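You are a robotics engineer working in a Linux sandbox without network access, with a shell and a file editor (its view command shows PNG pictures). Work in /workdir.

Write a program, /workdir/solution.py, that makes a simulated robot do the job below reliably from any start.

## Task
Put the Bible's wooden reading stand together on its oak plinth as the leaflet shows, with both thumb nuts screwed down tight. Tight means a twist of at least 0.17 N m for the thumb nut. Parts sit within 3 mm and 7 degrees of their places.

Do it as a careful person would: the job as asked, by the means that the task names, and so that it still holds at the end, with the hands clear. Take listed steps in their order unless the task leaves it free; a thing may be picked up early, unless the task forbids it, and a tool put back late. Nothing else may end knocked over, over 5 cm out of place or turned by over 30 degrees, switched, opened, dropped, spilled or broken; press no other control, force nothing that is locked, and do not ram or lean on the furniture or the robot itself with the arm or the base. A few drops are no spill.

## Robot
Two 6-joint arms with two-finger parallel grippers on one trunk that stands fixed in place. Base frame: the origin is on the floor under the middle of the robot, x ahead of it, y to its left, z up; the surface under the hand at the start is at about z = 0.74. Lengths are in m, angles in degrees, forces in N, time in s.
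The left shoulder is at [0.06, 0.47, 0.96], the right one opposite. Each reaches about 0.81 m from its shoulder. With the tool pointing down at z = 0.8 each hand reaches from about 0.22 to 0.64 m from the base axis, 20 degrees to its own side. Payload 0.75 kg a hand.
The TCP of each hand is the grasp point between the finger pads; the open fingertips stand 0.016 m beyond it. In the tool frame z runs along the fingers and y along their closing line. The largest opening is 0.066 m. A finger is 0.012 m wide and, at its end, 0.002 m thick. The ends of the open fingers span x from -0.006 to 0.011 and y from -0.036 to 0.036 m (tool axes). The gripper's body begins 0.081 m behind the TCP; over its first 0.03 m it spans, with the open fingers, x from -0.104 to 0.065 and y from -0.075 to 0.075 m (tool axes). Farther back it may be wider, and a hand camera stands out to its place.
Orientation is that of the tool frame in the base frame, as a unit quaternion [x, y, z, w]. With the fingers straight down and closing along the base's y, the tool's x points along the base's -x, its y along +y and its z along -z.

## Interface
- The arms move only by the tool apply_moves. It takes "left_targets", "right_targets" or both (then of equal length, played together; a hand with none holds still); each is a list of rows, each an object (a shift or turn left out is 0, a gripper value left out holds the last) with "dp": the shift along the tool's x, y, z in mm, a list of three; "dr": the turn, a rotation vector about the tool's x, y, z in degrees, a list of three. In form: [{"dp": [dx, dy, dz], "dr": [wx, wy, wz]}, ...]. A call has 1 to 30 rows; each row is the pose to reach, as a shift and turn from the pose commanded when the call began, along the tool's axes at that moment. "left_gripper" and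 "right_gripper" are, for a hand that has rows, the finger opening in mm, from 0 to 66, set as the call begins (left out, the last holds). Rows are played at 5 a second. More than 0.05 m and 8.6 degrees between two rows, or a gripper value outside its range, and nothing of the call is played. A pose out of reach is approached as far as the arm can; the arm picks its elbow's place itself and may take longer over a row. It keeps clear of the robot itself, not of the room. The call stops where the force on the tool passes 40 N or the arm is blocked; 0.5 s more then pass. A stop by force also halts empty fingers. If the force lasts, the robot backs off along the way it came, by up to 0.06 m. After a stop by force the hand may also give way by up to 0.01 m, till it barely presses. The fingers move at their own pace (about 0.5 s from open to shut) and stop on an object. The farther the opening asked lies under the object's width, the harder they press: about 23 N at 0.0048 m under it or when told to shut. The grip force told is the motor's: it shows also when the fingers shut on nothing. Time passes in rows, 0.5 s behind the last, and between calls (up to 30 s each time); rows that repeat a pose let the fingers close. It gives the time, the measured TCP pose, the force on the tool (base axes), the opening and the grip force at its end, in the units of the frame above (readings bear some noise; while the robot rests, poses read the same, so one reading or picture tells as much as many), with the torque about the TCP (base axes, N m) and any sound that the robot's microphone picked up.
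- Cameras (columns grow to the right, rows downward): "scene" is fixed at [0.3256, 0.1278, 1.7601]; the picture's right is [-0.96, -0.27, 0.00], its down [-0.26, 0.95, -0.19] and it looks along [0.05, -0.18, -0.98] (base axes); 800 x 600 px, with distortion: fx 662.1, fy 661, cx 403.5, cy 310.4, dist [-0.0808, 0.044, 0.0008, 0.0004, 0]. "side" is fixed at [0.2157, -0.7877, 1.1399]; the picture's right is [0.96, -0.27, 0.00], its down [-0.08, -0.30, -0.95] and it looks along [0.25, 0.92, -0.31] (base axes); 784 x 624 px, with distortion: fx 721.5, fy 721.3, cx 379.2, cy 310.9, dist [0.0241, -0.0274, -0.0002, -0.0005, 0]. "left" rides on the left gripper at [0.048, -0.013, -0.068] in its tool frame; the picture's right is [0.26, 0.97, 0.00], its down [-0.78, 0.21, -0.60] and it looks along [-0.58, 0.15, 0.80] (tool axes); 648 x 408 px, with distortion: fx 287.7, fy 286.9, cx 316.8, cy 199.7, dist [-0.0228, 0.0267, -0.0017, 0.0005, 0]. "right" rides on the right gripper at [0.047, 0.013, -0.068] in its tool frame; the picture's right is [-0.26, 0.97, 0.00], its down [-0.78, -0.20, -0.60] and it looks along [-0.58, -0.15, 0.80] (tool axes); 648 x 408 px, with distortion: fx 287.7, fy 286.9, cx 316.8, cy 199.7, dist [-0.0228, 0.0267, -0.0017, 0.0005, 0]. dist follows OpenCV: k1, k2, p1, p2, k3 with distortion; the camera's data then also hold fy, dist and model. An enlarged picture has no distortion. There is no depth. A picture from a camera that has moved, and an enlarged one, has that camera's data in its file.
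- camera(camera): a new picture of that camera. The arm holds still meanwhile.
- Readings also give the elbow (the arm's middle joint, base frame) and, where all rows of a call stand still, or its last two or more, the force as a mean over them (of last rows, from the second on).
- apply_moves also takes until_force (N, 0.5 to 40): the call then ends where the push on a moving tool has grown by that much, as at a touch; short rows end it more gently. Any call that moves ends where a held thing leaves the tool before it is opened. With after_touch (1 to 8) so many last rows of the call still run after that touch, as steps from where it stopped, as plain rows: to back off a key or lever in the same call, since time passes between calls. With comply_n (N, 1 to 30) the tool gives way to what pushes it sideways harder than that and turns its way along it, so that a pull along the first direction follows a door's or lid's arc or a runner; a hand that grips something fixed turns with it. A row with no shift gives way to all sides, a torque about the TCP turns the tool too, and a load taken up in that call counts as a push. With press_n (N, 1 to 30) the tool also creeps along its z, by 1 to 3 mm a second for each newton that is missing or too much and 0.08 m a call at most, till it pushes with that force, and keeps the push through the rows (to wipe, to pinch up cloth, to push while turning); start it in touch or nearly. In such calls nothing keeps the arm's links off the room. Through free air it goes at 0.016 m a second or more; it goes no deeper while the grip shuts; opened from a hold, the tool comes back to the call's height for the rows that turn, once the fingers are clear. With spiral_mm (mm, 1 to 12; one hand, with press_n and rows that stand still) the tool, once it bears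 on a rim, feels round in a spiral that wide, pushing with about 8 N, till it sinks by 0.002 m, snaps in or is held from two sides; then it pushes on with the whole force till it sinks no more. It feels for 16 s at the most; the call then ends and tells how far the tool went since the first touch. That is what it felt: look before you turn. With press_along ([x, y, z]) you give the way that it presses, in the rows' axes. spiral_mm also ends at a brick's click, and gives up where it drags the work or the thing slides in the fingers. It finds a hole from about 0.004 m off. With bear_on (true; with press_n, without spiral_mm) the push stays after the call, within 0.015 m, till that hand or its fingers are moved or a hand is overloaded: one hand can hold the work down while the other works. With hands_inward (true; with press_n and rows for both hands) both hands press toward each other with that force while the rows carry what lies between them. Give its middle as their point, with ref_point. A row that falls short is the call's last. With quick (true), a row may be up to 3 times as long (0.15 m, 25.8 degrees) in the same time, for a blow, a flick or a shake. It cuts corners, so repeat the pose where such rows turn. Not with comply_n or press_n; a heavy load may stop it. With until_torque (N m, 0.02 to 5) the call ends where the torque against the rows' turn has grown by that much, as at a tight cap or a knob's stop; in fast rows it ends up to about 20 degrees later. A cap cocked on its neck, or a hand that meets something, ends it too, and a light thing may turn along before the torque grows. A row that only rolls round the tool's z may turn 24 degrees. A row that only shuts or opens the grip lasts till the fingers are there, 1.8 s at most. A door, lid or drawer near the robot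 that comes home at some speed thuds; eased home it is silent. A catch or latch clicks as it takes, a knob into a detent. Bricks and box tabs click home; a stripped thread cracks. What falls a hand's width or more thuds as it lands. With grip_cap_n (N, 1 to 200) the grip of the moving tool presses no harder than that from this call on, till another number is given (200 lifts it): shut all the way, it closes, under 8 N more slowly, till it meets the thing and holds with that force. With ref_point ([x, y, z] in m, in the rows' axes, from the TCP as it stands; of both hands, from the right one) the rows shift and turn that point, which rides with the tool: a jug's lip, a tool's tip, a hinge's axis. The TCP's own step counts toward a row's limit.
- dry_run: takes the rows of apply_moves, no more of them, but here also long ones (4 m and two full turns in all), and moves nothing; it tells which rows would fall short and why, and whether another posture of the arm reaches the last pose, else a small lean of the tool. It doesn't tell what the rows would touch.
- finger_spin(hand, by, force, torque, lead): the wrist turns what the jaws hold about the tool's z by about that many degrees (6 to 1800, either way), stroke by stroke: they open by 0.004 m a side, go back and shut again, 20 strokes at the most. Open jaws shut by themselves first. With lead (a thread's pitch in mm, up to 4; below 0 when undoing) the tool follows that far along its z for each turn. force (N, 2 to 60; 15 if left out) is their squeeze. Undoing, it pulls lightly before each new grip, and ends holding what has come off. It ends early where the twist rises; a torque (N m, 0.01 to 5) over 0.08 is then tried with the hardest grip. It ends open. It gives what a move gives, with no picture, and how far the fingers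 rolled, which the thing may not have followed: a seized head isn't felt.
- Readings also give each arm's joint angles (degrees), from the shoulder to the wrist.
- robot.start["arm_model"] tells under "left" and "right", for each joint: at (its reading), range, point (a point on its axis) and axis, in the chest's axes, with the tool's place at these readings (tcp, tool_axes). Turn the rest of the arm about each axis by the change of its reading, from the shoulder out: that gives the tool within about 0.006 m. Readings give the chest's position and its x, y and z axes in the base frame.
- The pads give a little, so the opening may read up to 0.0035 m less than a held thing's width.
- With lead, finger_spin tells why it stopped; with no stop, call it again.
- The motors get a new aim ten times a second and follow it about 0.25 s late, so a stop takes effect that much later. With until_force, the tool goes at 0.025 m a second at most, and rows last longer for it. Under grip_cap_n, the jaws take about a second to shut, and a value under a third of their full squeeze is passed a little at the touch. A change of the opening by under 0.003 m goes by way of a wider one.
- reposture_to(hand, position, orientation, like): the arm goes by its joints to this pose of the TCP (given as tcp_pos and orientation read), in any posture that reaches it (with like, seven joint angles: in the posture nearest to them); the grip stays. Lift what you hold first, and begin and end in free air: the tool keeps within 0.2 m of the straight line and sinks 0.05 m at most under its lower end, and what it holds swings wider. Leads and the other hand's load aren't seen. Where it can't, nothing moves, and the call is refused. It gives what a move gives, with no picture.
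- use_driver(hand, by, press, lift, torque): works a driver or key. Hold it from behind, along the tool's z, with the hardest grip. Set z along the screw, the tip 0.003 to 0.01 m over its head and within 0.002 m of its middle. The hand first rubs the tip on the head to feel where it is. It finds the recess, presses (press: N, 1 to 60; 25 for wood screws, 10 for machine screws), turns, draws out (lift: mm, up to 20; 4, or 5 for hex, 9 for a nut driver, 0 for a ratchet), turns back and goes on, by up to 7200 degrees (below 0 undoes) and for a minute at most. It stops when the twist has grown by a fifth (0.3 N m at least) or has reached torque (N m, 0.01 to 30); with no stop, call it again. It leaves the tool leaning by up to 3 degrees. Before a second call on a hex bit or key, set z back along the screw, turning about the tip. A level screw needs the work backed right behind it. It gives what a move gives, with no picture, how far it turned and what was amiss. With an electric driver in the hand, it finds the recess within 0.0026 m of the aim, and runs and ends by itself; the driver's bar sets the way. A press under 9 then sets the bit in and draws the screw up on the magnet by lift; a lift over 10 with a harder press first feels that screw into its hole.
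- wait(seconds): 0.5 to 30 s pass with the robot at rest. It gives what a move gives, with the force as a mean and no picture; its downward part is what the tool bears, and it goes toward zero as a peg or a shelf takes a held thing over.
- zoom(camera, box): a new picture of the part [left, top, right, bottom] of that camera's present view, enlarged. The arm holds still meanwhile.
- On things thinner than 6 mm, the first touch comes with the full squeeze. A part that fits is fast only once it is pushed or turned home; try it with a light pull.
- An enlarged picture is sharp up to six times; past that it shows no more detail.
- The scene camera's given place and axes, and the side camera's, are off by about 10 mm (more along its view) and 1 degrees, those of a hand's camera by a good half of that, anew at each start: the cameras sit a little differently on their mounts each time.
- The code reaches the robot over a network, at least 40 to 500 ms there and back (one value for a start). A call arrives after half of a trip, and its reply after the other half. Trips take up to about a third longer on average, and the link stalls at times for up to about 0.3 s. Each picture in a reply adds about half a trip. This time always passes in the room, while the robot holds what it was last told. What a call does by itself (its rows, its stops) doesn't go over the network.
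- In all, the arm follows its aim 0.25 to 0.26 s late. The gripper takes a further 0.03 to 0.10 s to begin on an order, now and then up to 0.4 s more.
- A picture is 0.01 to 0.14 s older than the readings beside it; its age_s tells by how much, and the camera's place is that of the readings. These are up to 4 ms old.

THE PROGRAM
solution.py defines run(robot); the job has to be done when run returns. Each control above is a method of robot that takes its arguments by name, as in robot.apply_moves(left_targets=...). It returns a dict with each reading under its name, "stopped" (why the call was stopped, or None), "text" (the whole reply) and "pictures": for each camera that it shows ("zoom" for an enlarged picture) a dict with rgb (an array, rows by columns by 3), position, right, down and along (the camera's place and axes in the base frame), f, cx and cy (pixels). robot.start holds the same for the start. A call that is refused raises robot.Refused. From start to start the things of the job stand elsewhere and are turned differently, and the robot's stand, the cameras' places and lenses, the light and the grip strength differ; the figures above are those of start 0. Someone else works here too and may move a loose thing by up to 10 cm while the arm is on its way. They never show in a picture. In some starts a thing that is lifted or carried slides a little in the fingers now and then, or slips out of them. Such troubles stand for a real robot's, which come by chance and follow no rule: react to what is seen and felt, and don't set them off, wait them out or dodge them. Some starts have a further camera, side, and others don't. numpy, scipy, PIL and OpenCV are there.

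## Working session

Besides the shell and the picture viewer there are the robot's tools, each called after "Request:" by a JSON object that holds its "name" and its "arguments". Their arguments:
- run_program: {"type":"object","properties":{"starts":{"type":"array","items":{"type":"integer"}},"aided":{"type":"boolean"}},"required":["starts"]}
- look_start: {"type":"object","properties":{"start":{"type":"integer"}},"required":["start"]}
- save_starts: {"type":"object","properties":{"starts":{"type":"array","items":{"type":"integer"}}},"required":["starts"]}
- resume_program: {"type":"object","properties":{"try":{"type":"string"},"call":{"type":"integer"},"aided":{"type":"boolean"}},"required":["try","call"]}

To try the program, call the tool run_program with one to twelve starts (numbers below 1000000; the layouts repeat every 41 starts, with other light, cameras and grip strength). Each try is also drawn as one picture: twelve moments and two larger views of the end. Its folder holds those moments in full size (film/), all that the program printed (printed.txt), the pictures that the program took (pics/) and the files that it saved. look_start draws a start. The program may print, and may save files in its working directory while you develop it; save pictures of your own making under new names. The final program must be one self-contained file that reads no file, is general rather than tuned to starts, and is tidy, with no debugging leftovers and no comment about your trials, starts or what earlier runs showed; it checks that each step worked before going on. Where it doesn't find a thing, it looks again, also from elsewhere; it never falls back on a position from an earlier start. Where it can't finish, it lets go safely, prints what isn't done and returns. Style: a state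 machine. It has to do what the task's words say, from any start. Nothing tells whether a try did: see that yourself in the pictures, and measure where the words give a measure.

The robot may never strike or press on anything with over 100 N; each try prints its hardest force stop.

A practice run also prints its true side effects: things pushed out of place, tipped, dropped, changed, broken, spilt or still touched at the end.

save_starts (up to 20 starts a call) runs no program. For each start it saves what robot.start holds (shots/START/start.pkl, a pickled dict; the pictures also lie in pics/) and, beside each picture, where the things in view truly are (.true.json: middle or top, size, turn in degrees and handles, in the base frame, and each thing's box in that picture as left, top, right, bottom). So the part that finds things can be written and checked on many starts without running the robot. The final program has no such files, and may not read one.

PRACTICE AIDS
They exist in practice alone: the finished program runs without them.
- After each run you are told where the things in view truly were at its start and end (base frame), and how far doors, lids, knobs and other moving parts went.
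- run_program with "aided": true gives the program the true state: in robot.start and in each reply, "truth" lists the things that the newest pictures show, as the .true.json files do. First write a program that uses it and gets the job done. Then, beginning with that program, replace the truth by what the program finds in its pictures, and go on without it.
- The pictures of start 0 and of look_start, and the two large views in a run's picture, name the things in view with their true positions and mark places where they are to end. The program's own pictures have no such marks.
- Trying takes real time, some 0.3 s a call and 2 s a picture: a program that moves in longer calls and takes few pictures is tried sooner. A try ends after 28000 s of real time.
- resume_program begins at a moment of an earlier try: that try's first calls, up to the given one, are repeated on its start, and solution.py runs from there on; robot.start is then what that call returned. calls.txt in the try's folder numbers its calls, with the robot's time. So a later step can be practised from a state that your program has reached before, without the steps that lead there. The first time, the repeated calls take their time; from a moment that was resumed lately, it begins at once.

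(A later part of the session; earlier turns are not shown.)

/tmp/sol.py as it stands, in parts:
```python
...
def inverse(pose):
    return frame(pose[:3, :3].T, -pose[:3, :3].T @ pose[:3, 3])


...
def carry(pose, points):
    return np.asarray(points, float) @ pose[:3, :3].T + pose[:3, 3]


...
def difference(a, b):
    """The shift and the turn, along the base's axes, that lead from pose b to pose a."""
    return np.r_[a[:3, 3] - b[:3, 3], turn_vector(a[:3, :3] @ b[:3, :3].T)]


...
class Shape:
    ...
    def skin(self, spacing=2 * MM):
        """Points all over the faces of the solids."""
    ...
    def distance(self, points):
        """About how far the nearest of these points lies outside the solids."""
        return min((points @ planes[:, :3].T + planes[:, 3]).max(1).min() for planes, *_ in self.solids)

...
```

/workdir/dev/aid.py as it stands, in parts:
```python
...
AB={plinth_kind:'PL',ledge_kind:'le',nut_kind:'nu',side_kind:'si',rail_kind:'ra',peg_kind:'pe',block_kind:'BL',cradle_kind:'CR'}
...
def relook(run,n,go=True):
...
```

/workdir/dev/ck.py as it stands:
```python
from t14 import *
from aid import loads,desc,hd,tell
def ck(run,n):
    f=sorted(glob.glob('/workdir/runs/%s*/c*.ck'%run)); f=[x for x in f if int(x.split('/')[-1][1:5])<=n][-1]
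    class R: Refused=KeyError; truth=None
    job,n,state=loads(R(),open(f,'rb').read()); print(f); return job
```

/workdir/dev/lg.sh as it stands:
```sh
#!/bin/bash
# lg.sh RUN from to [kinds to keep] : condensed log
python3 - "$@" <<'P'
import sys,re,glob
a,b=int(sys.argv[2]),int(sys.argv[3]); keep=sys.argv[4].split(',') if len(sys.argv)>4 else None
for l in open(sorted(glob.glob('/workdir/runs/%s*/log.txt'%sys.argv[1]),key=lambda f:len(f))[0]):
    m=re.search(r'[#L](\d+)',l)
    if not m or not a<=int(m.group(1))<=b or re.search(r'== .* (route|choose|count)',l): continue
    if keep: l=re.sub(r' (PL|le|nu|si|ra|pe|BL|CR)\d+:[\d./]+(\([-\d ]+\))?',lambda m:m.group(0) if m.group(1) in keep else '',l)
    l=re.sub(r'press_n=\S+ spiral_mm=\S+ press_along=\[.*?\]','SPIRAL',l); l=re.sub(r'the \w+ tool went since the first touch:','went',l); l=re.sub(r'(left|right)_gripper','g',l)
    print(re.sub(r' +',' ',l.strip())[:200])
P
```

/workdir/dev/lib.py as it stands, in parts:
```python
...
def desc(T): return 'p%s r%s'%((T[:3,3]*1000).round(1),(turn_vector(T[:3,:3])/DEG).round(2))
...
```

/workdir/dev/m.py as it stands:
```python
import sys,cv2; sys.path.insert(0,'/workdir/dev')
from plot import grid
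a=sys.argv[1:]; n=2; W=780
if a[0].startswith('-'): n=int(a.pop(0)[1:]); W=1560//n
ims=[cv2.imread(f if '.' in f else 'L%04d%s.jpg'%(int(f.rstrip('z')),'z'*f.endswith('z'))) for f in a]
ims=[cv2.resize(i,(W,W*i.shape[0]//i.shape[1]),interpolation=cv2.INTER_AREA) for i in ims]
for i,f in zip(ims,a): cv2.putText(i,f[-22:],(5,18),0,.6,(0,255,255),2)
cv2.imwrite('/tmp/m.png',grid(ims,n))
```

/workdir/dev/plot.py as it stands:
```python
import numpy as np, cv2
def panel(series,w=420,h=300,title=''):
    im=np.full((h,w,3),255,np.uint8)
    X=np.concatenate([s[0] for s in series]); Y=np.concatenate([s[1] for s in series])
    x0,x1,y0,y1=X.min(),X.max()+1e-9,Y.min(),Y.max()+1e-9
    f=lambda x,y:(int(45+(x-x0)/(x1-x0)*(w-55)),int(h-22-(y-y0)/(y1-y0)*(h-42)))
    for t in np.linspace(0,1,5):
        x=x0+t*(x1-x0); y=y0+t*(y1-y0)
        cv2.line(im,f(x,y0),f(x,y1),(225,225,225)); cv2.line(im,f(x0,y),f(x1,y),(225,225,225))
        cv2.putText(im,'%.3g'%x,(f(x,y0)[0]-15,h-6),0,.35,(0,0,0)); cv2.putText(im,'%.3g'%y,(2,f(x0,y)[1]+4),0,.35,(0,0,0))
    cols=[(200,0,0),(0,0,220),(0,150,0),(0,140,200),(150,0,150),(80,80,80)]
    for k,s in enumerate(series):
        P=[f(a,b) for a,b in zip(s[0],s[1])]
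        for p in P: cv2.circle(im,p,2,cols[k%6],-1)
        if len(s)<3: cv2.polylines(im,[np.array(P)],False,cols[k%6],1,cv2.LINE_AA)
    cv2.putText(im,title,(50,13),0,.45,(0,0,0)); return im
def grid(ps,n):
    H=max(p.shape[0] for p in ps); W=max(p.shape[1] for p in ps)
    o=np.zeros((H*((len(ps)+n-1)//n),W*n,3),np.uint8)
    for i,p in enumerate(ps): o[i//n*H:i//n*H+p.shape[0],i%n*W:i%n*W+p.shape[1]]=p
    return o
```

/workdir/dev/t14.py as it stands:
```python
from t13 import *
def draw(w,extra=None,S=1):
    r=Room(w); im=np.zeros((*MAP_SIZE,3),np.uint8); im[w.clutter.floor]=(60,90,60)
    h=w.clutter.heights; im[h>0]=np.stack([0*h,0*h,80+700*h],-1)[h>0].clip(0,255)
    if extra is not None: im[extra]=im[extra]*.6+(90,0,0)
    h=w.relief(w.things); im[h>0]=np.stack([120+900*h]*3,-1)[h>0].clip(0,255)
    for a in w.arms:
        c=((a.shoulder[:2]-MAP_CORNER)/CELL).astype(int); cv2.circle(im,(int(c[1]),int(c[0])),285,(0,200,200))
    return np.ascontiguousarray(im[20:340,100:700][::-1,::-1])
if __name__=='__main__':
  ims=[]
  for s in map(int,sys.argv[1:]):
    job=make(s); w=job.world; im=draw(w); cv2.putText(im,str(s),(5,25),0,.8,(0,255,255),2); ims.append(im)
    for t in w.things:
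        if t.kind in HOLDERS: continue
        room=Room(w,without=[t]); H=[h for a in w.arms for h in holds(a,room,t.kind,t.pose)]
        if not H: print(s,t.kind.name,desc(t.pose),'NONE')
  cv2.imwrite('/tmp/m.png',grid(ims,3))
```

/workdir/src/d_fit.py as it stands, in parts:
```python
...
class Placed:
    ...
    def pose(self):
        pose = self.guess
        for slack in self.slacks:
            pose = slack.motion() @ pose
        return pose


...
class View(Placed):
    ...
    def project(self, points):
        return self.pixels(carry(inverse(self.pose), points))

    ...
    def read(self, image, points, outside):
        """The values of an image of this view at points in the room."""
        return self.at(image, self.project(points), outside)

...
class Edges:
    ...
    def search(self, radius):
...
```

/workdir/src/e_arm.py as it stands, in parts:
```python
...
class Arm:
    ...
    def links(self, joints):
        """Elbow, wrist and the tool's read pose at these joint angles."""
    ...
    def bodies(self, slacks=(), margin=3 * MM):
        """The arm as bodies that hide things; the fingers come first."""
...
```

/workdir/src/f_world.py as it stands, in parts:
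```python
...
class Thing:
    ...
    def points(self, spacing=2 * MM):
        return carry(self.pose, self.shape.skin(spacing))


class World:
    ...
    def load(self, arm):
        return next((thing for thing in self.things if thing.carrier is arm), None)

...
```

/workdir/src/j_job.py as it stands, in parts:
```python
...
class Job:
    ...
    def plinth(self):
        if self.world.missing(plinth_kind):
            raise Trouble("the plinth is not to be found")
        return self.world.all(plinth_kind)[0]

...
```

```bash
cd /workdir/runs/035_start4; python3 ../../dev/m.py 503 506 508; ls; ls pics | sed -n 1,5p; grep -n "#50[2-9]\|#510" log.txt | cut -c1-200; sed -n 500,512p calls.txt | cut -c1-300
```

```text
K0021.pk
K0022.pk
K0024.pk
K0025.pk
K0032.pk
K0033.pk
K0035.pk
K0036.pk
K0038.pk
K0040.pk
K0046.pk
K0049.pk
K0058.pk
K0060.pk
K0062.pk
K0068.pk
K0073.pk
K0081.pk
K0083.pk
K0085.pk
K0092.pk
K0095.pk
K0098.pk
K0101.pk
K0106.pk
K0108.pk
K0110.pk
K0116.pk
K0119.pk
K0122.pk
K0137.pk
K0139.pk
K0141.pk
K0149.pk
K0153.pk
K0155.pk
K0165.pk
K0178.pk
K0189.pk
K0203.pk
K0223.pk
K0227.pk
K0229.pk
K0235.pk
K0239.pk
K0241.pk
K0254.pk
K0267.pk
K0278.pk
K0290.pk
K0302.pk
K0308.pk
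K0310.pk
K0316.pk
K0319.pk
K0322.pk
K0324.pk
K0334.pk
K0339.pk
K0342.pk
K0355.pk
K0360.pk
K0362.pk
K0368.pk
K0372.pk
K0374.pk
K0376.pk
K0386.pk
K0388.pk
K0390.pk
K0392.pk
K0403.pk
K0407.pk
K0410.pk
K0422.pk
K0435.pk
K0440.pk
K0442.pk
K0450.pk
K0452.pk
K0455.pk
K0457.pk
K0468.pk
K0472.pk
K0475.pk
K0490.pk
K0493.pk
K0495.pk
K0501.pk
K0503.pk
K0506.pk
K0508.pk
K0517.pk
K0518.pk
K0519.pk
K0520.pk
K0523.pk
K0526.pk
K0528.pk
K0539.pk
K0544.pk
K0547.pk
K0561.pk
K0578.pk
K0580.pk
K0582.pk
K0588.pk
K0594.pk
K0597.pk
K0611.pk
K0614.pk
K0616.pk
K0623.pk
K0626.pk
K0628.pk
K0630.pk
K0640.pk
K0643.pk
K0645.pk
K0657.pk
K0660.pk
K0662.pk
K0668.pk
K0671.pk
K0673.pk
K0675.pk
K0686.pk
K0689.pk
K0691.pk
K0706.pk
K0709.pk
L0021.jpg
L0022.jpg
L0024.jpg
L0025.jpg
L0032.jpg
L0033.jpg
L0035.jpg
L0036.jpg
L0038.jpg
L0040.jpg
L0046.jpg
L0049.jpg
L0058.jpg
L0060.jpg
L0062.jpg
L0068.jpg
L0073.jpg
L0081.jpg
L0083.jpg
L0085.jpg
L0092.jpg
L0092z.jpg
L0095.jpg
L0095z.jpg
L0098.jpg
L0098z.jpg
L0101.jpg
L0101z.jpg
L0106.jpg
L0106z.jpg
L0108.jpg
L0110.jpg
L0116.jpg
L0119.jpg
L0119z.jpg
L0122.jpg
L0122z.jpg
L0137.jpg
L0137z.jpg
L0139.jpg
L0141.jpg
L0149.jpg
L0153.jpg
L0155.jpg
L0165.jpg
L0178.jpg
L0189.jpg
L0203.jpg
L0223.jpg
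L0227.jpg
L0229.jpg
L0235.jpg
L0239.jpg
L0241.jpg
L0254.jpg
L0267.jpg
L0278.jpg
L0290.jpg
L0302.jpg
L0308.jpg
L0310.jpg
L0316.jpg
L0319.jpg
L0322.jpg
L0324.jpg
L0334.jpg
L0339.jpg
L0339z.jpg
L0342.jpg
L0342z.jpg
L0355.jpg
L0355z.jpg
L0360.jpg
L0362.jpg
L0368.jpg
L0372.jpg
L0374.jpg
L0376.jpg
L0386.jpg
L0388.jpg
L0390.jpg
L0392.jpg
L0403.jpg
L0407.jpg
L0407z.jpg
L0410.jpg
L0410z.jpg
L0422.jpg
L0422z.jpg
L0435.jpg
L0435z.jpg
L0440.jpg
L0442.jpg
L0450.jpg
L0452.jpg
L0455.jpg
L0457.jpg
L0468.jpg
L0472.jpg
L0472z.jpg
L0475.jpg
L0475z.jpg
L0490.jpg
L0490z.jpg
L0493.jpg
L0495.jpg
L0501.jpg
L0503.jpg
L0506.jpg
L0508.jpg
L0517.jpg
L0518.jpg
L0519.jpg
L0520.jpg
L0523.jpg
L0526.jpg
L0528.jpg
L0539.jpg
L0544.jpg
L0544z.jpg
L0547.jpg
L0547z.jpg
L0561.jpg
L0561z.jpg
L0578.jpg
L0578z.jpg
L0580.jpg
L0582.jpg
L0588.jpg
L0594.jpg
L0594z.jpg
L0597.jpg
L0597z.jpg
L0611.jpg
L0611z.jpg
L0614.jpg
L0616.jpg
L0623.jpg
L0626.jpg
L0628.jpg
L0630.jpg
L0640.jpg
L0643.jpg
L0645.jpg
L0657.jpg
L0657z.jpg
L0660.jpg
L0662.jpg
L0668.jpg
L0671.jpg
L0673.jpg
L0675.jpg
L0686.jpg
L0689.jpg
L0691.jpg
L0706.jpg
L0706z.jpg
L0709.jpg
c0000_wake.ck
c0002_survey.ck
c0036_make_way.ck
c0038_pick.ck
c0046_lay_down.ck
c0058_make_way.ck
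c0060_pick.ck
c0068_lay_down.ck
c0081_make_way.ck
c0106_make_way.ck
c0108_pick.ck
c0116_insert.ck
c0137_approach.ck
c0139_pick.ck
c0149_insert.ck
c0163_screw.ck
c0223_approach.ck
c0227_pick.ck
c0235_insert.ck
c0252_screw.ck
c0302_approach.ck
c0308_pick.ck
c0316_hand_over.ck
c0334_insert.ck
c0355_approach.ck
c0360_pick.ck
c0368_hand_over.ck
c0386_hand_over.ck
c0403_insert.ck
c0435_approach.ck
c0440_pick.ck
c0450_hand_over.ck
c0468_insert.ck
c0490_approach.ck
c0493_pick.ck
c0501_hand_over.ck
c0510_recover.ck
c0515_search.ck
c0520_make_way.ck
c0539_insert.ck
c0578_approach.ck
c0580_pick.ck
c0588_insert.ck
c0611_approach.ck
c0614_pick.ck
c0623_hand_over.ck
c0640_insert.ck
c0657_approach.ck
c0660_pick.ck
c0668_hand_over.ck
c0686_insert.ck
c0706_inspect.ck
calls.txt
film
film.png
log.txt
pics
printed.txt
solution.py
000_left.json
000_left.png
000_right.json
000_right.png
000_scene.json
543:   #502 802s n27 l [422.2   6.4 878.3] F[12 -9 -8] o14.4 tz-0.32 
545:   #504 807s n18 r [383.4 -95.8 958.5] F[1 0 3] o31.7 tz0.31 right_gripper=32.0 
546:   #505 808s n4 r [382.8 -85.3 934.3] F[-10  -2  28] o31.7 tz-0.51 
548:   #507 811s n6 r [383.2 -27.3 926.8] F[-14  -6  37] o31.7 tz-0.30 
550:   #509 813s n5 r [382.1 -14.2 919.4] F[-11  -3  37] o31.7 tz0.04 
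551:   #510 814s n2 r [382.  -12.8 918.9] F[2 1 1] o31.7 tz-0.13 stopped in row 2 (right hand): the force on the tool passed its limit at 40 N (the readings are from after the stop)
552:!! #510 TROUBLE the right arm was stopped in row 2 (right hand): the force on the tool passed its limit at 40 N (the readings are from after the stop); the commanded pose is now the measured one
553:== #510 814s/923s recover ra
500 794.7 s apply_moves
501 794.9 s camera
502 801.9 s apply_moves
503 802.0 s camera
504 806.8 s apply_moves
505 808.3 s apply_moves
506 808.4 s camera
507 810.7 s apply_moves
508 810.9 s camera
509 812.9 s apply_moves
510 813.9 s apply_moves
511 815.6 s apply_moves
512 820.5 s apply_moves
```

View /tmp/m.png

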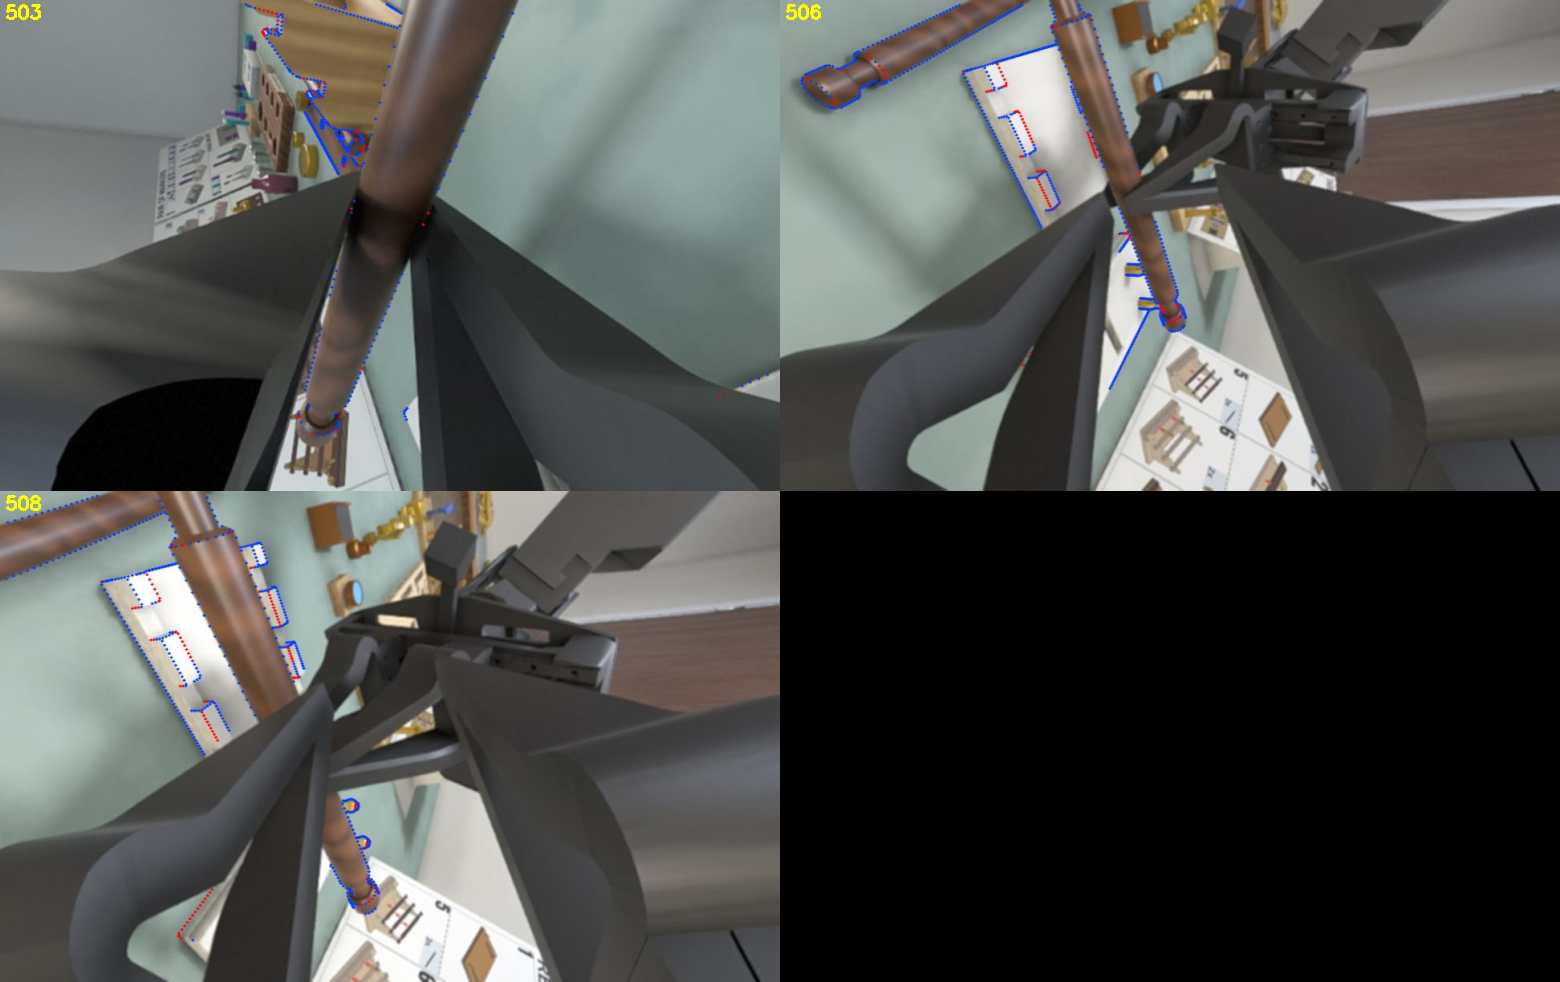

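```bash
cd /workdir/dev; cat > /tmp/a.py <<'E'
from aid import *
for n in (506,508):
    w,arm,t=relook('035_start4',n)
    print(desc(arm.pose), arm.pose[:3,:3].round(2), (arm.joints/DEG).round(1))
    el,wr,_=arm.links(arm.joints); print('elbow',el,'wrist',wr)
    pts=carry(arm.pose,PALM.skin(6*MM))
    for th in w.things:
        d=th.shape.distance(carry(inverse(th.pose),pts)); 
        print(AB[th.kind],desc(th.pose),'%.1f'%(d/MM), 'top %.3f'%th.points()[:,2].max())
    print(pts[:,2].min(), pts[pts[:,2].argmin()])
E
./py /tmp/a.py; cat ../runs/035_start4/printed.txt | tail -20; ls ../runs/035_start4/film
```

```text
  L506 r ok 0.6s BL56:0.92/0.9(9 12 0) CR187:0.86/0.8(9 12 1) ra146:0.92/0.7(11 12 1) pe39:0.94/1.0(9 13 -1) pe33:0.98/0.9(9 12 -0) ra145:0.94/0.8(9 11 0)
p[384.3 -70.7 927.6] r[   0.68 -147.27 -103.43] [[-1.   -0.01 -0.  ]
 [-0.01  0.34  0.94]
 [-0.    0.94 -0.34]] [ 31.2  22.7 114.6 101.7  55.8 -41.6]
elbow [ 0.206 -0.381  1.214] wrist [ 0.38  -0.276  0.993]
PL p[ 468.2 -288.4  740. ] r[ 0.    0.   87.91] 109.8 top 0.784
BL p[609.3  58.2 740. ] r[ -0.    -0.   -92.95] 138.3 top 0.758
CR p[421.4 117.9 740. ] r[ 0.   0.  86.9] 198.4 top 0.761
ra p[ 477.5 -287.6  795. ] r[ 0.08 -0.08 87.97] 41.1 top 0.803
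ra p[413.6   1.6 875. ] r[-66.12   0.48   1.11] 49.6 top 0.885
si p[ 450.8 -202.   748.2] r[ 0.01  0.17 88.02] 3.5 top 0.888
si p[ 444.  -372.2  747.8] r[ 0.63  0.28 87.95] 83.0 top 0.888
pe p[641.  116.4 745.5] r[ -0.63   0.05 -92.96] 174.2 top 0.804
pe p[585.5 119.8 745.7] r[  0.39  -0.49 -92.96] 164.4 top 0.804
le p[ 527.1 -290.   758. ] r[ -0.12   0.45 -92.02] 110.4 top 0.773
nu p[ 530.6 -188.5  773.3] r[-1.16  0.5  87.91] 101.2 top 0.789
nu p[ 522.7 -392.   774.1] r[-0.66  0.68 87.9 ] 166.2 top 0.789
ra p[320.   78.3 748. ] r[ 0.    0.   98.12] 106.4 top 0.756
0.8834525740056051 [ 0.355 -0.17   0.883]
  L508 r ok 0.2s CR209:0.85/0.7(9 13 1) ra111:0.89/0.8(11 12 2) pe27:0.81/1.0(9 12 -1) pe18:0.81/1.0(10 12 -0) ra49:0.99/0.8(9 11 0)
p[384.  -12.8 920.3] r[ -4.27 144.74 105.08] [[-1.   -0.05 -0.01]
 [-0.03  0.31  0.95]
 [-0.04  0.95 -0.31]] [ 37.8  28.9 106.5 107.   52.5 -43.9]
elbow [ 0.216 -0.349  1.194] wrist [ 0.383 -0.22   0.98 ]
PL p[ 468.2 -288.4  740. ] r[ 0.    0.   87.91] 112.9 top 0.784
BL p[609.3  58.2 740. ] r[ -0.    -0.   -92.95] 125.1 top 0.758
CR p[421.4 118.6 740. ] r[ 0.    0.   86.96] 155.3 top 0.761
ra p[ 477.5 -287.6  795. ] r[ 0.08 -0.08 87.97] 44.4 top 0.803
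ra p[413.6   1.9 876.3] r[-66.17   0.54   0.88] 31.2 top 0.886
si p[ 450.8 -202.   748.2] r[ 0.01  0.17 88.02] 44.4 top 0.888
si p[ 444.  -372.2  747.8] r[ 0.63  0.28 87.95] 122.3 top 0.888
pe p[640.8 116.3 745.4] r[ -0.54   0.02 -92.96] 148.4 top 0.803
pe p[585.8 120.2 745.8] r[  0.15  -0.47 -92.96] 135.2 top 0.804
le p[ 527.1 -290.   758. ] r[ -0.12   0.45 -92.02] 101.1 top 0.773
nu p[ 530.6 -188.5  773.3] r[-1.16  0.5  87.91] 106.6 top 0.789
nu p[ 522.7 -392.   774.1] r[-0.66  0.68 87.9 ] 175.9 top 0.789
ra p[320.   78.3 748. ] r[ 0.    0.   98.03] 64.2 top 0.756
0.8719386130383598 [ 0.359 -0.111  0.872]
The thumb nut is tight at 0.37 N m.
The thumb nut is tight at 0.32 N m.
#510 hand_over: Trouble: the right arm was stopped in row 2 (right hand): the force on the tool passed its limit at 40 N (the readings are from after the stop); the commanded pose is now the measured one
The reading stand is together.
00_0s.png
01_32s.png
02_87s.png
03_131s.png
04_182s.png
05_259s.png
06_411s.png
07_566s.png
08_704s.png
09_823s.png
10_1016s.png
11_1112s.png
```

```bash
cd /workdir/dev; cat > /tmp/a.py <<'E'
from aid import *
for n in (503,506,508):
    w,arm,t=relook('035_start4',n,False)
    print(n,((arm.command-arm.joints)/DEG).round(1),(arm.joints/DEG).round(1), arm.reply and arm.reply[arm.name+'_wrist_torque'], arm.reply[arm.name+'_wrist_force'], arm.reply[arm.name+'_joint angles'])
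    print(difference(arm.links(arm.command+SAG)[2],arm.links(arm.joints)[2])/np.r_[[MM]*3,[DEG]*3])
import pickle
s=pickle.load(open(glob.glob('/workdir/shots/*/start.pkl')[0],'rb'))
print(s['arm_model']['right'])
E
./py /tmp/a.py; cd ../runs/035_start4; python3 ../../dev/m.py film/09_823s.png film/08_704s.png
```

```text
503 [-0.2 -1.4  0.8  1.  -0.3 -1.1] [ 39.3  36.6  97.2 104.4  41.9 -36.7] [-0.16, 0.03, -0.32] [11.6, -8.6, -8.5] [39.2, 36.7, 0.0, 97.1, 104.4, 42.0, -36.7]
[ 0.172  0.544  8.043 -1.048 -0.722 -0.098]
506 [-0.5  2.   0.8  0.  -0.9 -0.5] [ 31.1  22.6 114.5 101.5  55.9 -41.4] [-2.9, -0.22, -0.51] [-10.5, -2.3, 28.3] [31.2, 22.7, 0.0, 114.4, 101.6, 55.9, -41.5]
[ -0.791  -4.707 -24.156  -1.626   2.127  -0.205]
508 [-0.9  2.8  0.5 -0.5 -1.1  0.5] [ 37.8  28.8 106.4 106.8  52.5 -43.7] [-3.36, -0.26, -0.3] [-13.7, -6.2, 36.7] [37.8, 29.0, 0.0, 106.3, 106.8, 52.6, -43.7]
[  3.371  -8.244 -34.005  -2.666   3.066  -0.796]
{'at': [40.51, 6.44, 0.0, 83.99, -0.06, 90.37, 40.31], 'range': [[-175.0, 175.0], [-104.0, 70.0], [0.0, 0.0], [2.0, 178.0], [-175.0, 175.0], [-105.0, 126.0], [-175.0, 175.0]], 'point': [[0.06, -0.47, -0.0481], [0.06, -0.47, 0.0], [0.06, -0.47, 0.0], [0.1306, -0.4097, 0.2914], [0.2826, -0.2798, 0.29], [0.3586, -0.2148, 0.2892], [0.3576, -0.2159, 0.1845]], 'axis': [[0.0, 0.0, 1.0], [-0.6496, 0.7603, 0.0], [0.0, 0.0, 0.0], [-0.6496, 0.7603, 0.0], [0.7602, 0.6496, -0.0074], [-0.6496, 0.7603, -0.001], [-0.0099, -0.0097, -0.9999]], 'slides': [False, False, False, False, False, False, False], 'tcp': [0.3567, -0.2168, 0.0895], 'tool_axes': [[-1.0, -0.0028, 0.0091], [-0.0029, 0.9999, -0.0097], [-0.0091, -0.0097, -0.9999]]}
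```

View /tmp/m.png

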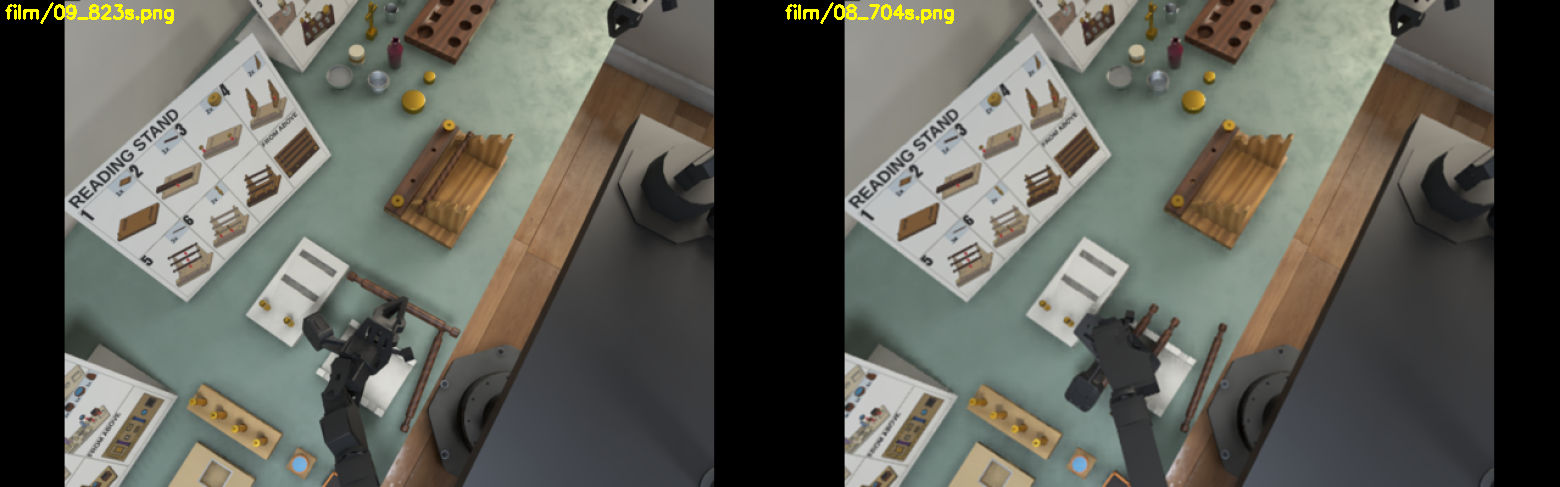

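```bash
cd /workdir/dev; cat > /tmp/a.py <<'E'
from aid import *
ims=[]
for n in (506,508):
    w,arm,t=relook('035_start4',n)
    v=w.view; S=2.4
    im=cv2.resize(np.clip(255*(v.rgb/255)**0.6,0,255).astype(np.uint8)[...,::-1],None,fx=S,fy=S,interpolation=cv2.INTER_CUBIC)
    print(w.left.pose.round(2))
    for b in w.left.bodies()[:2]:
        for *_,c in b.shape.solids:
            p=(v.project(carry(b.pose,c))*S).astype(np.int32)
            cv2.polylines(im,[cv2.convexHull(p)],True,(0,255,255),1)
    ims.append(im[:700,500:1500])
cv2.imwrite('/tmp/m.png',np.vstack(ims))
E
./py /tmp/a.py
```

```text
  L506 r ok 0.6s BL56:0.92/0.9(9 12 0) CR187:0.86/0.8(9 12 1) ra146:0.92/0.7(11 12 1) pe39:0.94/1.0(9 13 -1) pe33:0.98/0.9(9 12 -0) ra145:0.94/0.8(9 11 0)
[[-1.   -0.02  0.01  0.42]
 [-0.01  0.4  -0.91  0.01]
 [ 0.01 -0.91 -0.4   0.88]
 [ 0.    0.    0.    1.  ]]
  L508 r ok 0.3s CR209:0.85/0.7(9 13 1) ra111:0.89/0.8(11 12 2) pe27:0.81/1.0(9 12 -1) pe18:0.81/1.0(10 12 -0) ra49:0.99/0.8(9 11 0)
[[-1.   -0.02  0.01  0.42]
 [-0.01  0.4  -0.92  0.01]
 [ 0.01 -0.92 -0.4   0.88]
 [ 0.    0.    0.    1.  ]]
```

View /tmp/m.png

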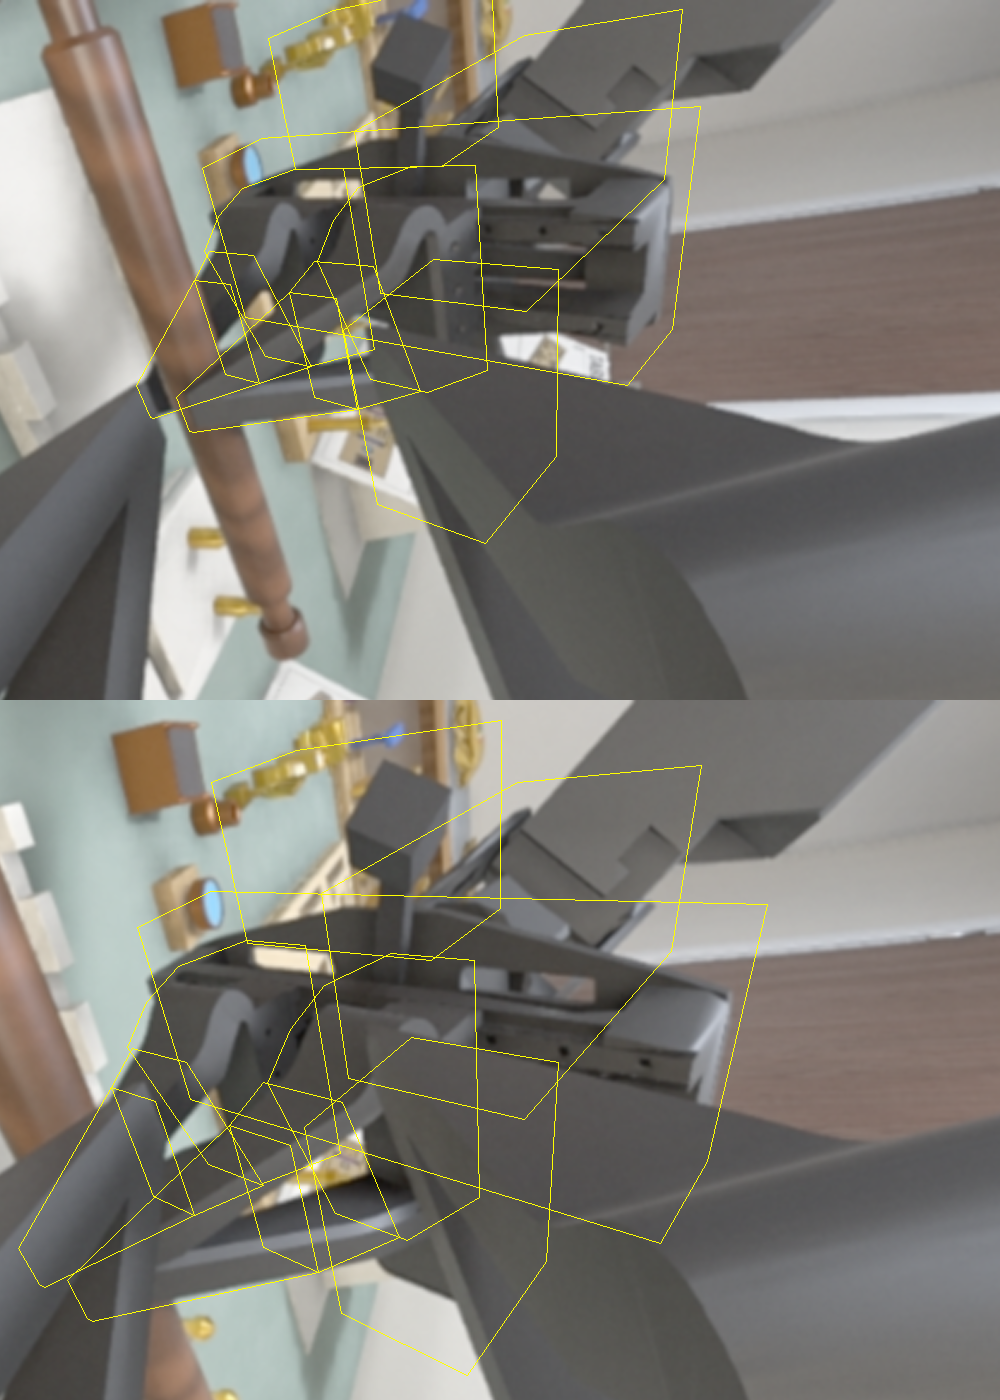

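```bash
cd /workdir/dev; cat > /tmp/a.py <<'E'
from aid import *
np.set_printoptions(linewidth=200,suppress=True)
X=[];Y=[]
for f in sorted(glob.glob('/workdir/runs/035_start4/K*.pk')):
    n=int(f[-7:-3]); w,arm,t=relook('035_start4',n,False)
    if not arm or not arm.reply: continue
    here=arm.links(arm.joints)[2]
    J=np.array([difference(arm.links(arm.joints+1e-5*e)[2],here) for e in np.eye(6)]).T/1e-5
    W=np.r_[arm.reply[arm.name+'_wrist_force'],arm.reply[arm.name+'_wrist_torque']]
    tau=J.T@W; d=(arm.command+SAG-arm.joints)/DEG
    X.append(d);Y.append(tau)
    if 495<n<530: print(n,arm.name,d.round(1),tau.round(2))
X=np.array(X);Y=np.array(Y)
for k in range(6): print(k,np.polyfit(X[:,k],Y[:,k],1),np.corrcoef(X[:,k],Y[:,k])[0,1],np.percentile(Y[:,k],[5,95]))
E
./py /tmp/a.py
```

```text
501 left [ 0.  -1.  -0.2 -0.   0.3 -0.1] [0.29 4.25 2.45 0.02 0.03 0.03]
503 left [-0.2 -0.8  0.5  0.9  0.6 -1.1] [-1.94  3.62 -1.27  0.4  -1.8  -0.08]
506 right [-0.5  2.6  0.5 -0.1  0.  -0.5] [  2.79 -11.88  -4.46   0.41   2.76  -0.09]
508 right [-0.9  3.4  0.2 -0.6 -0.2  0.5] [  3.76 -16.99  -6.33   0.42   4.07  -0.18]
523 left [-0.1 -1.1  0.2  0.2  0.2 -0.3] [-1.01  4.2   0.59 -0.01 -1.4   0.04]
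526 right [-0.9  2.7  0.8 -0.1 -0.2  0. ] [  3.25 -13.49  -4.58   0.05   3.21  -0.22]
528 right [ 0.2  0.3 -0.6  0.1  0.1 -0.4] [ 1.24 -1.18  2.01 -0.94  1.39 -0.07]
0 [-1.366  0.141] -0.2405798426378239 [-1.476  1.919]
1 [-3.25   0.668] -0.8557264558792913 [-2.419  3.989]
2 [-4.486 -0.068] -0.7146338215022283 [-4.547  4.386]
3 [-0.089  0.008] -0.09289156297561461 [-0.657  0.507]
4 [-0.233  0.218] -0.05078546520341507 [-2.82   3.221]
5 [-0.07  -0.007] -0.36598069913150816 [-0.11   0.098]
```

```bash
cd /workdir; dev/lg.sh 035_start4 520 540 si | cut -c1-150; grep -h "^   #" runs/03[2-5]*/log.txt | python3 -c "
import sys,re
for l in sys.stdin:
    m=re.search(r'([lr]) \[([^\]]*)\] F\[([^\]]*)\]',l)
    if m:
        p=[float(x) for x in m.group(2).split()]; F=[float(x) for x in m.group(3).split()]
        if F[2]>17 and p[2]>860: print(l[:130].rstrip())
"
```

```text
L520 S ok 1.5s
== #520 823s/936s make_way ra
== #520 823s/937s hand_over ra r[-30 0 -1 t0 c1.9] at p[411.3 1. 877.7] r[-67.47 1.17 0.23]
#521 828s n2 l [419.8 6.8 869.5] F[-3 1 4] o14.4 tz0.11
#522 829s n2 l [418.5 6.6 871.7] F[ 6 -5 -9] o14.4 tz-0.15
L523 l ok 1.0s si102:0.76/1.0(11 13 1) HOLD p[3.3 0.2 4.9] r[ 0.11 178.73 -0.05]
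#524 834s n18 r [378.5 -94.1 953.4] F[ 1 -1 4] o31.7 tz0.31 g=32.0
#525 836s n4 r [376.9 -80.7 933.2] F[-13 -4 32] o31.7 tz-0.49
L526 r ok 1.1s
#527 838s n6 r [382. -44. 876.9] F[-8 -7 4] o31.7 tz0.23
L528 r ok 1.1s
#529 840s n3 r [384.7 -28.1 878.5] F[-9 -7 4] o31.7 tz0.08
#530 841s n2 r [384.9 -25.1 877.9] F[-7 -5 6] o31.7 tz-0.06
#531 842s n2 r [384. -21.1 878.8] F[-8 -7 4] o31.7 tz0.27
#532 843s n2 r [385.1 -19.9 879.7] F[-6 -6 5] o31.7 tz0.26
#533 844s n2 r [385.4 -19.1 880.7] F[-4 -5 4] o14.8 tz0.28 g=0.0
#534 846s n2 l [419.9 7.4 874.5] F[ 2 -1 -4] o14.4 tz-0.09
#535 847s n2 l [419.4 6.9 874.6] F[ 2 -1 -3] o31.7 tz0.04 g=32.0
#536 850s n11 l [420.7 87.5 911.1] F[12 -7 -7] o31.7 tz0.29
#537 851s n2 r [385.7 -18.8 880. ] F[-3 -4 3] o14.4 tz0.18 g=0.0
#538 855s n18 l [ 320.8 566.8 1022.4] F[9 4 2] o31.7 tz0.06
L539 r ok 1.0s HOLD p[-26.2 0.1 7.7] r[ 0.45 179. -0.01]
== #539 855s/958s insert ra
#540 857s n2 r [386.3 -18.8 889.3] F[ 6 5 -9] o14.4 tz0.09
   #464 688s n2 r [ 451.3 -139.1  861.2] F[ 2  1 21] o11.5 tz-0.03
   #454 725s n4 r [383.  -85.1 933.7] F[-12  -4  28] o32.0 tz-0.68
   #505 808s n4 r [382.8 -85.3 934.3] F[-10  -2  28] o31.7 tz-0.51
   #507 811s n6 r [383.2 -27.3 926.8] F[-14  -6  37] o31.7 tz-0.30
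   #509 813s n5 r [382.1 -14.2 919.4] F[-11  -3  37] o31.7 tz0.04
   #525 836s n4 r [376.9 -80.7 933.2] F[-13  -4  32] o31.7 tz-0.49
```

```bash
cd /workdir; for d in runs/03[0-5]*; do [ -f $d/log.txt ] && python3 - $d <<'E'
import sys,re
L=open(sys.argv[1]+'/log.txt').read().split('\n')
for i,l in enumerate(L):
    if re.search(r'== .* insert pe',l):
        j=i+1
        while j<len(L) and not L[j].startswith('=='): j+=1
        seg=L[i:j]
        looks=[x for x in seg if x.startswith('  L') and 'HOLD' in x]
        if not looks: continue
        x=looks[min(1,len(looks)-1)]
        pl=re.search(r' PL\S+\(([^)]*)\)',x); 
        print(sys.argv[1][5:],x.split()[0],x.split()[1],'PL(%s)'%(pl and pl.group(1)),' '.join(re.findall(r'pe\d+:[\d./]+\([^)]*\)',x)),x[x.index('HOLD'):],'spirals',sum('spiral' in s for s in seg),'|',' '.join(s.strip()[10:] for s in seg if 'SINK' in s), 'TROUBLE' if any('TROUBLE' in s for s in seg) else '')
E
done; cd runs/035_start5; python3 ../../dev/m.py 683 687 703 714
```

```text
032_start0 L572 l PL(7 1 0) pe82:0.78/0.8(7 1 -0) HOLD p[-4.5 -0.1 34. ] r[ -0.05 141.9   -0.1 ] spirals 2 |  
032_start0 L628 r PL(9 -0 0) pe15:0.64/0.8(8 -0 -1) pe38:0.98/0.8(8 -2 -1) HOLD p[ 9.4 -0.2 24.1] r[  -0.14 -131.53    0.44] spirals 0 |  TROUBLE
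032_start0 L674 l PL(7 1 0) pe73:0.66/0.9(6 1 -1) HOLD p[-11.2   0.1  61.8] r[  0.   118.1    0.08] spirals 0 |  
032_start2 L565 l PL(-10 0 0) pe46:0.91/0.8(-10 0 -1) HOLD p[-1.   0.1 32. ] r[ -0.07 145.82  -0.31] spirals 1 |  
032_start2 L609 r PL(-11 -1 0) pe69:0.83/0.8(-12 1 -1) HOLD p[-8.9 -0.2 30. ] r[  0.42 120.96   0.7 ] spirals 0 |  
032_start37 L673 l PL(2 -13 0) pe96:0.84/0.8(2 -15 1) HOLD p[-6.8 -0.5 62.7] r[  0.02 132.06  -0.03] spirals 0 |  
032_start37 L726 r PL(3 -12 0) pe8:0.78/0.9(5 -13 -2) pe13:0.92/0.5(3 -12 -1) HOLD p[ 8.3  0.6 58. ] r[  -0.41 -144.93    0.58] spirals 0 |  
035_start11 L673 r PL(-6 -6 0) pe25:0.66/0.8(-6 -4 -1) HOLD p[13.3  0.2 27.3] r[  -0.   -131.21   -0.24] spirals 0 | pe True [ 0.1 -0.2 15. ] [ 1.6  0.4 -1.1] 
035_start11 L722 r PL(-5 -5 0) pe53:0.85/0.9(-7 -5 1) pe49:0.97/0.8(-5 -4 0) HOLD p[-5.6 -0.1 30.7] r[  0.28 125.04   0.53] spirals 0 | pe True [ 0.9 -0.7 15.2] [1.1 0.2 1. ] 
035_start4 L645 r PL(10 11 0) pe8:0.84/0.8(12 11 -3) HOLD p[10.1  0.5 59.3] r[  -0.24 -145.17    0.41] spirals 0 | pe True [ 0.1  0.4 15.8] [ 1.1  0.5 -2.9] 
035_start4 L691 r PL(10 10 0) pe8:0.96/0.9(10 12 -3) HOLD p[ 9.6  0.5 58.3] r[  -0.23 -144.78    0.4 ] spirals 0 | pe True [-0.7  0.4 13.6] [ 0.5  1.3 -2.4] 
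035_start5 L651 r PL(6 1 0) pe23:0.64/0.7(6 0 -1) HOLD p[11.5  0.1 25.6] r[   0.13 -132.53   -0.36] spirals 1 | pe True [-0.7 -0.9 13.2] [-0.7 -0.1 -0.5] 
035_start5 L703 r PL(6 0 0) pe53:0.75/0.7(7 -0 -1) pe6:1.00/0.9(6 1 -6) HOLD p[ 9.9  0.6 58.9] r[   0.03 -145.01   -0.45] spirals 1 | pe True [-0.1 -0.1 14.3] [ 3.1  0.2 -8.1] pe True [ 0.4 -0.  12.8] [3.3 1.7 3.1] TROUBLE
```

View /tmp/m.png

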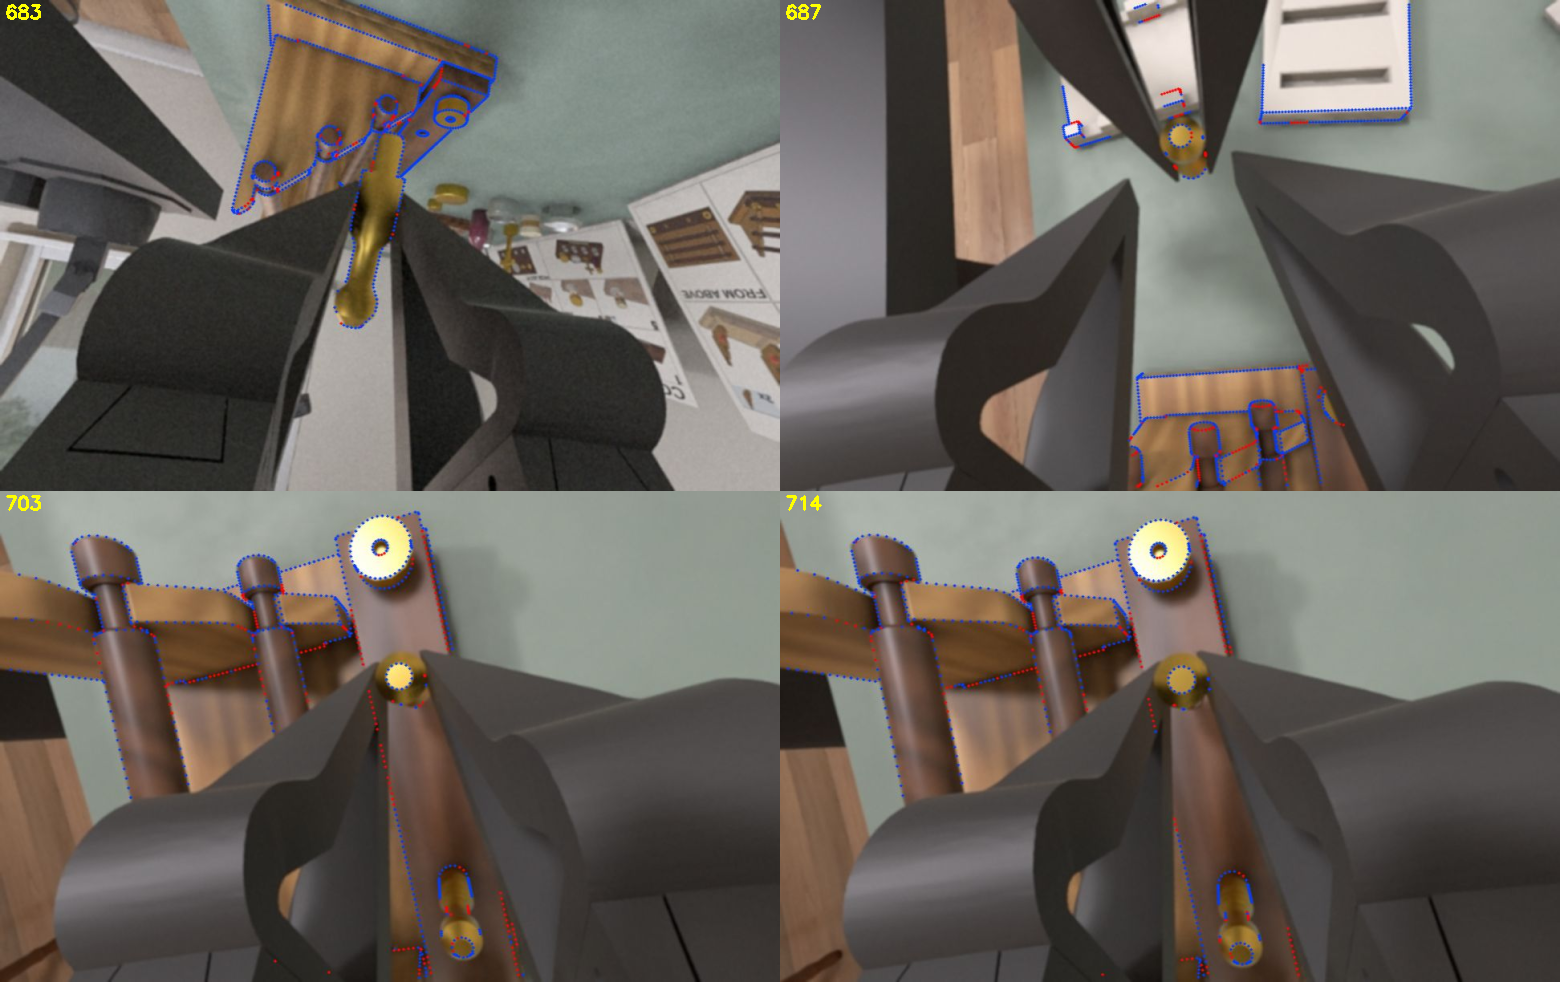

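```bash
cd /workdir/dev; cat > /tmp/a.py <<'E'
from ck import *
job=ck('035_start5',735); w=job.world
for t in w.things: print(t.kind.name,desc(t.pose),t.carrier and t.carrier.kind.name)
p=[t for t in w.all(peg_kind) if t not in job.seated.values()][0]
print(desc(inverse(job.plinth.pose)@p.pose))
E
./py /tmp/a.py; cd ../runs/035_start5; ls film; python3 ../../dev/m.py 730 732 727 film/11*.png
```

```text
/workdir/runs/035_start5/c0735_make_way.ck
plinth p[ 398.6 -218.6  740. ] r[ 0.    0.   86.33] None
parts block p[539.5 178.  740. ] r[  -0.     -0.   -103.78] None
rail cradle p[358.8 184.6 740. ] r[ 0.    0.   93.53] None
round rail p[ 339.1 -214.1  863.2] r[  0.15   0.14 -93.53] plinth
round rail p[ 373.3 -217.   828.9] r[ 0.09 -0.08 86.49] plinth
notched side p[ 372.9 -302.3  747.9] r[-0.17  0.02 86.59] plinth
notched side p[ 383.2 -132.1  748. ] r[ 0.01 -0.07 86.35] plinth
page peg p[ 453.5 -264.   760.4] r[  0.32   0.23 -78.68] plinth
thumb nut p[ 463.2 -120.3  773.1] r[-0.9  -0.95 86.31] plinth
thumb nut p[ 450.2 -324.5  773.4] r[-0.9   1.02 86.32] plinth
round rail p[ 407.5 -218.3  794.8] r[ 0.02 -0.01 86.47] plinth
ledge bar p[ 456.2 -222.2  758.7] r[  0.14   0.27 -93.66] plinth
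page peg p[ 486.8 -279.7  746.4] r[-71.06  68.12  71.06] None
p[-55.3 -92.    6.4] r[-4.78 89.91  4.78]
00_0s.png
01_49s.png
02_101s.png
03_167s.png
04_270s.png
05_428s.png
06_592s.png
07_774s.png
08_957s.png
09_1180s.png
10_1387s.png
11_1416s.png
```

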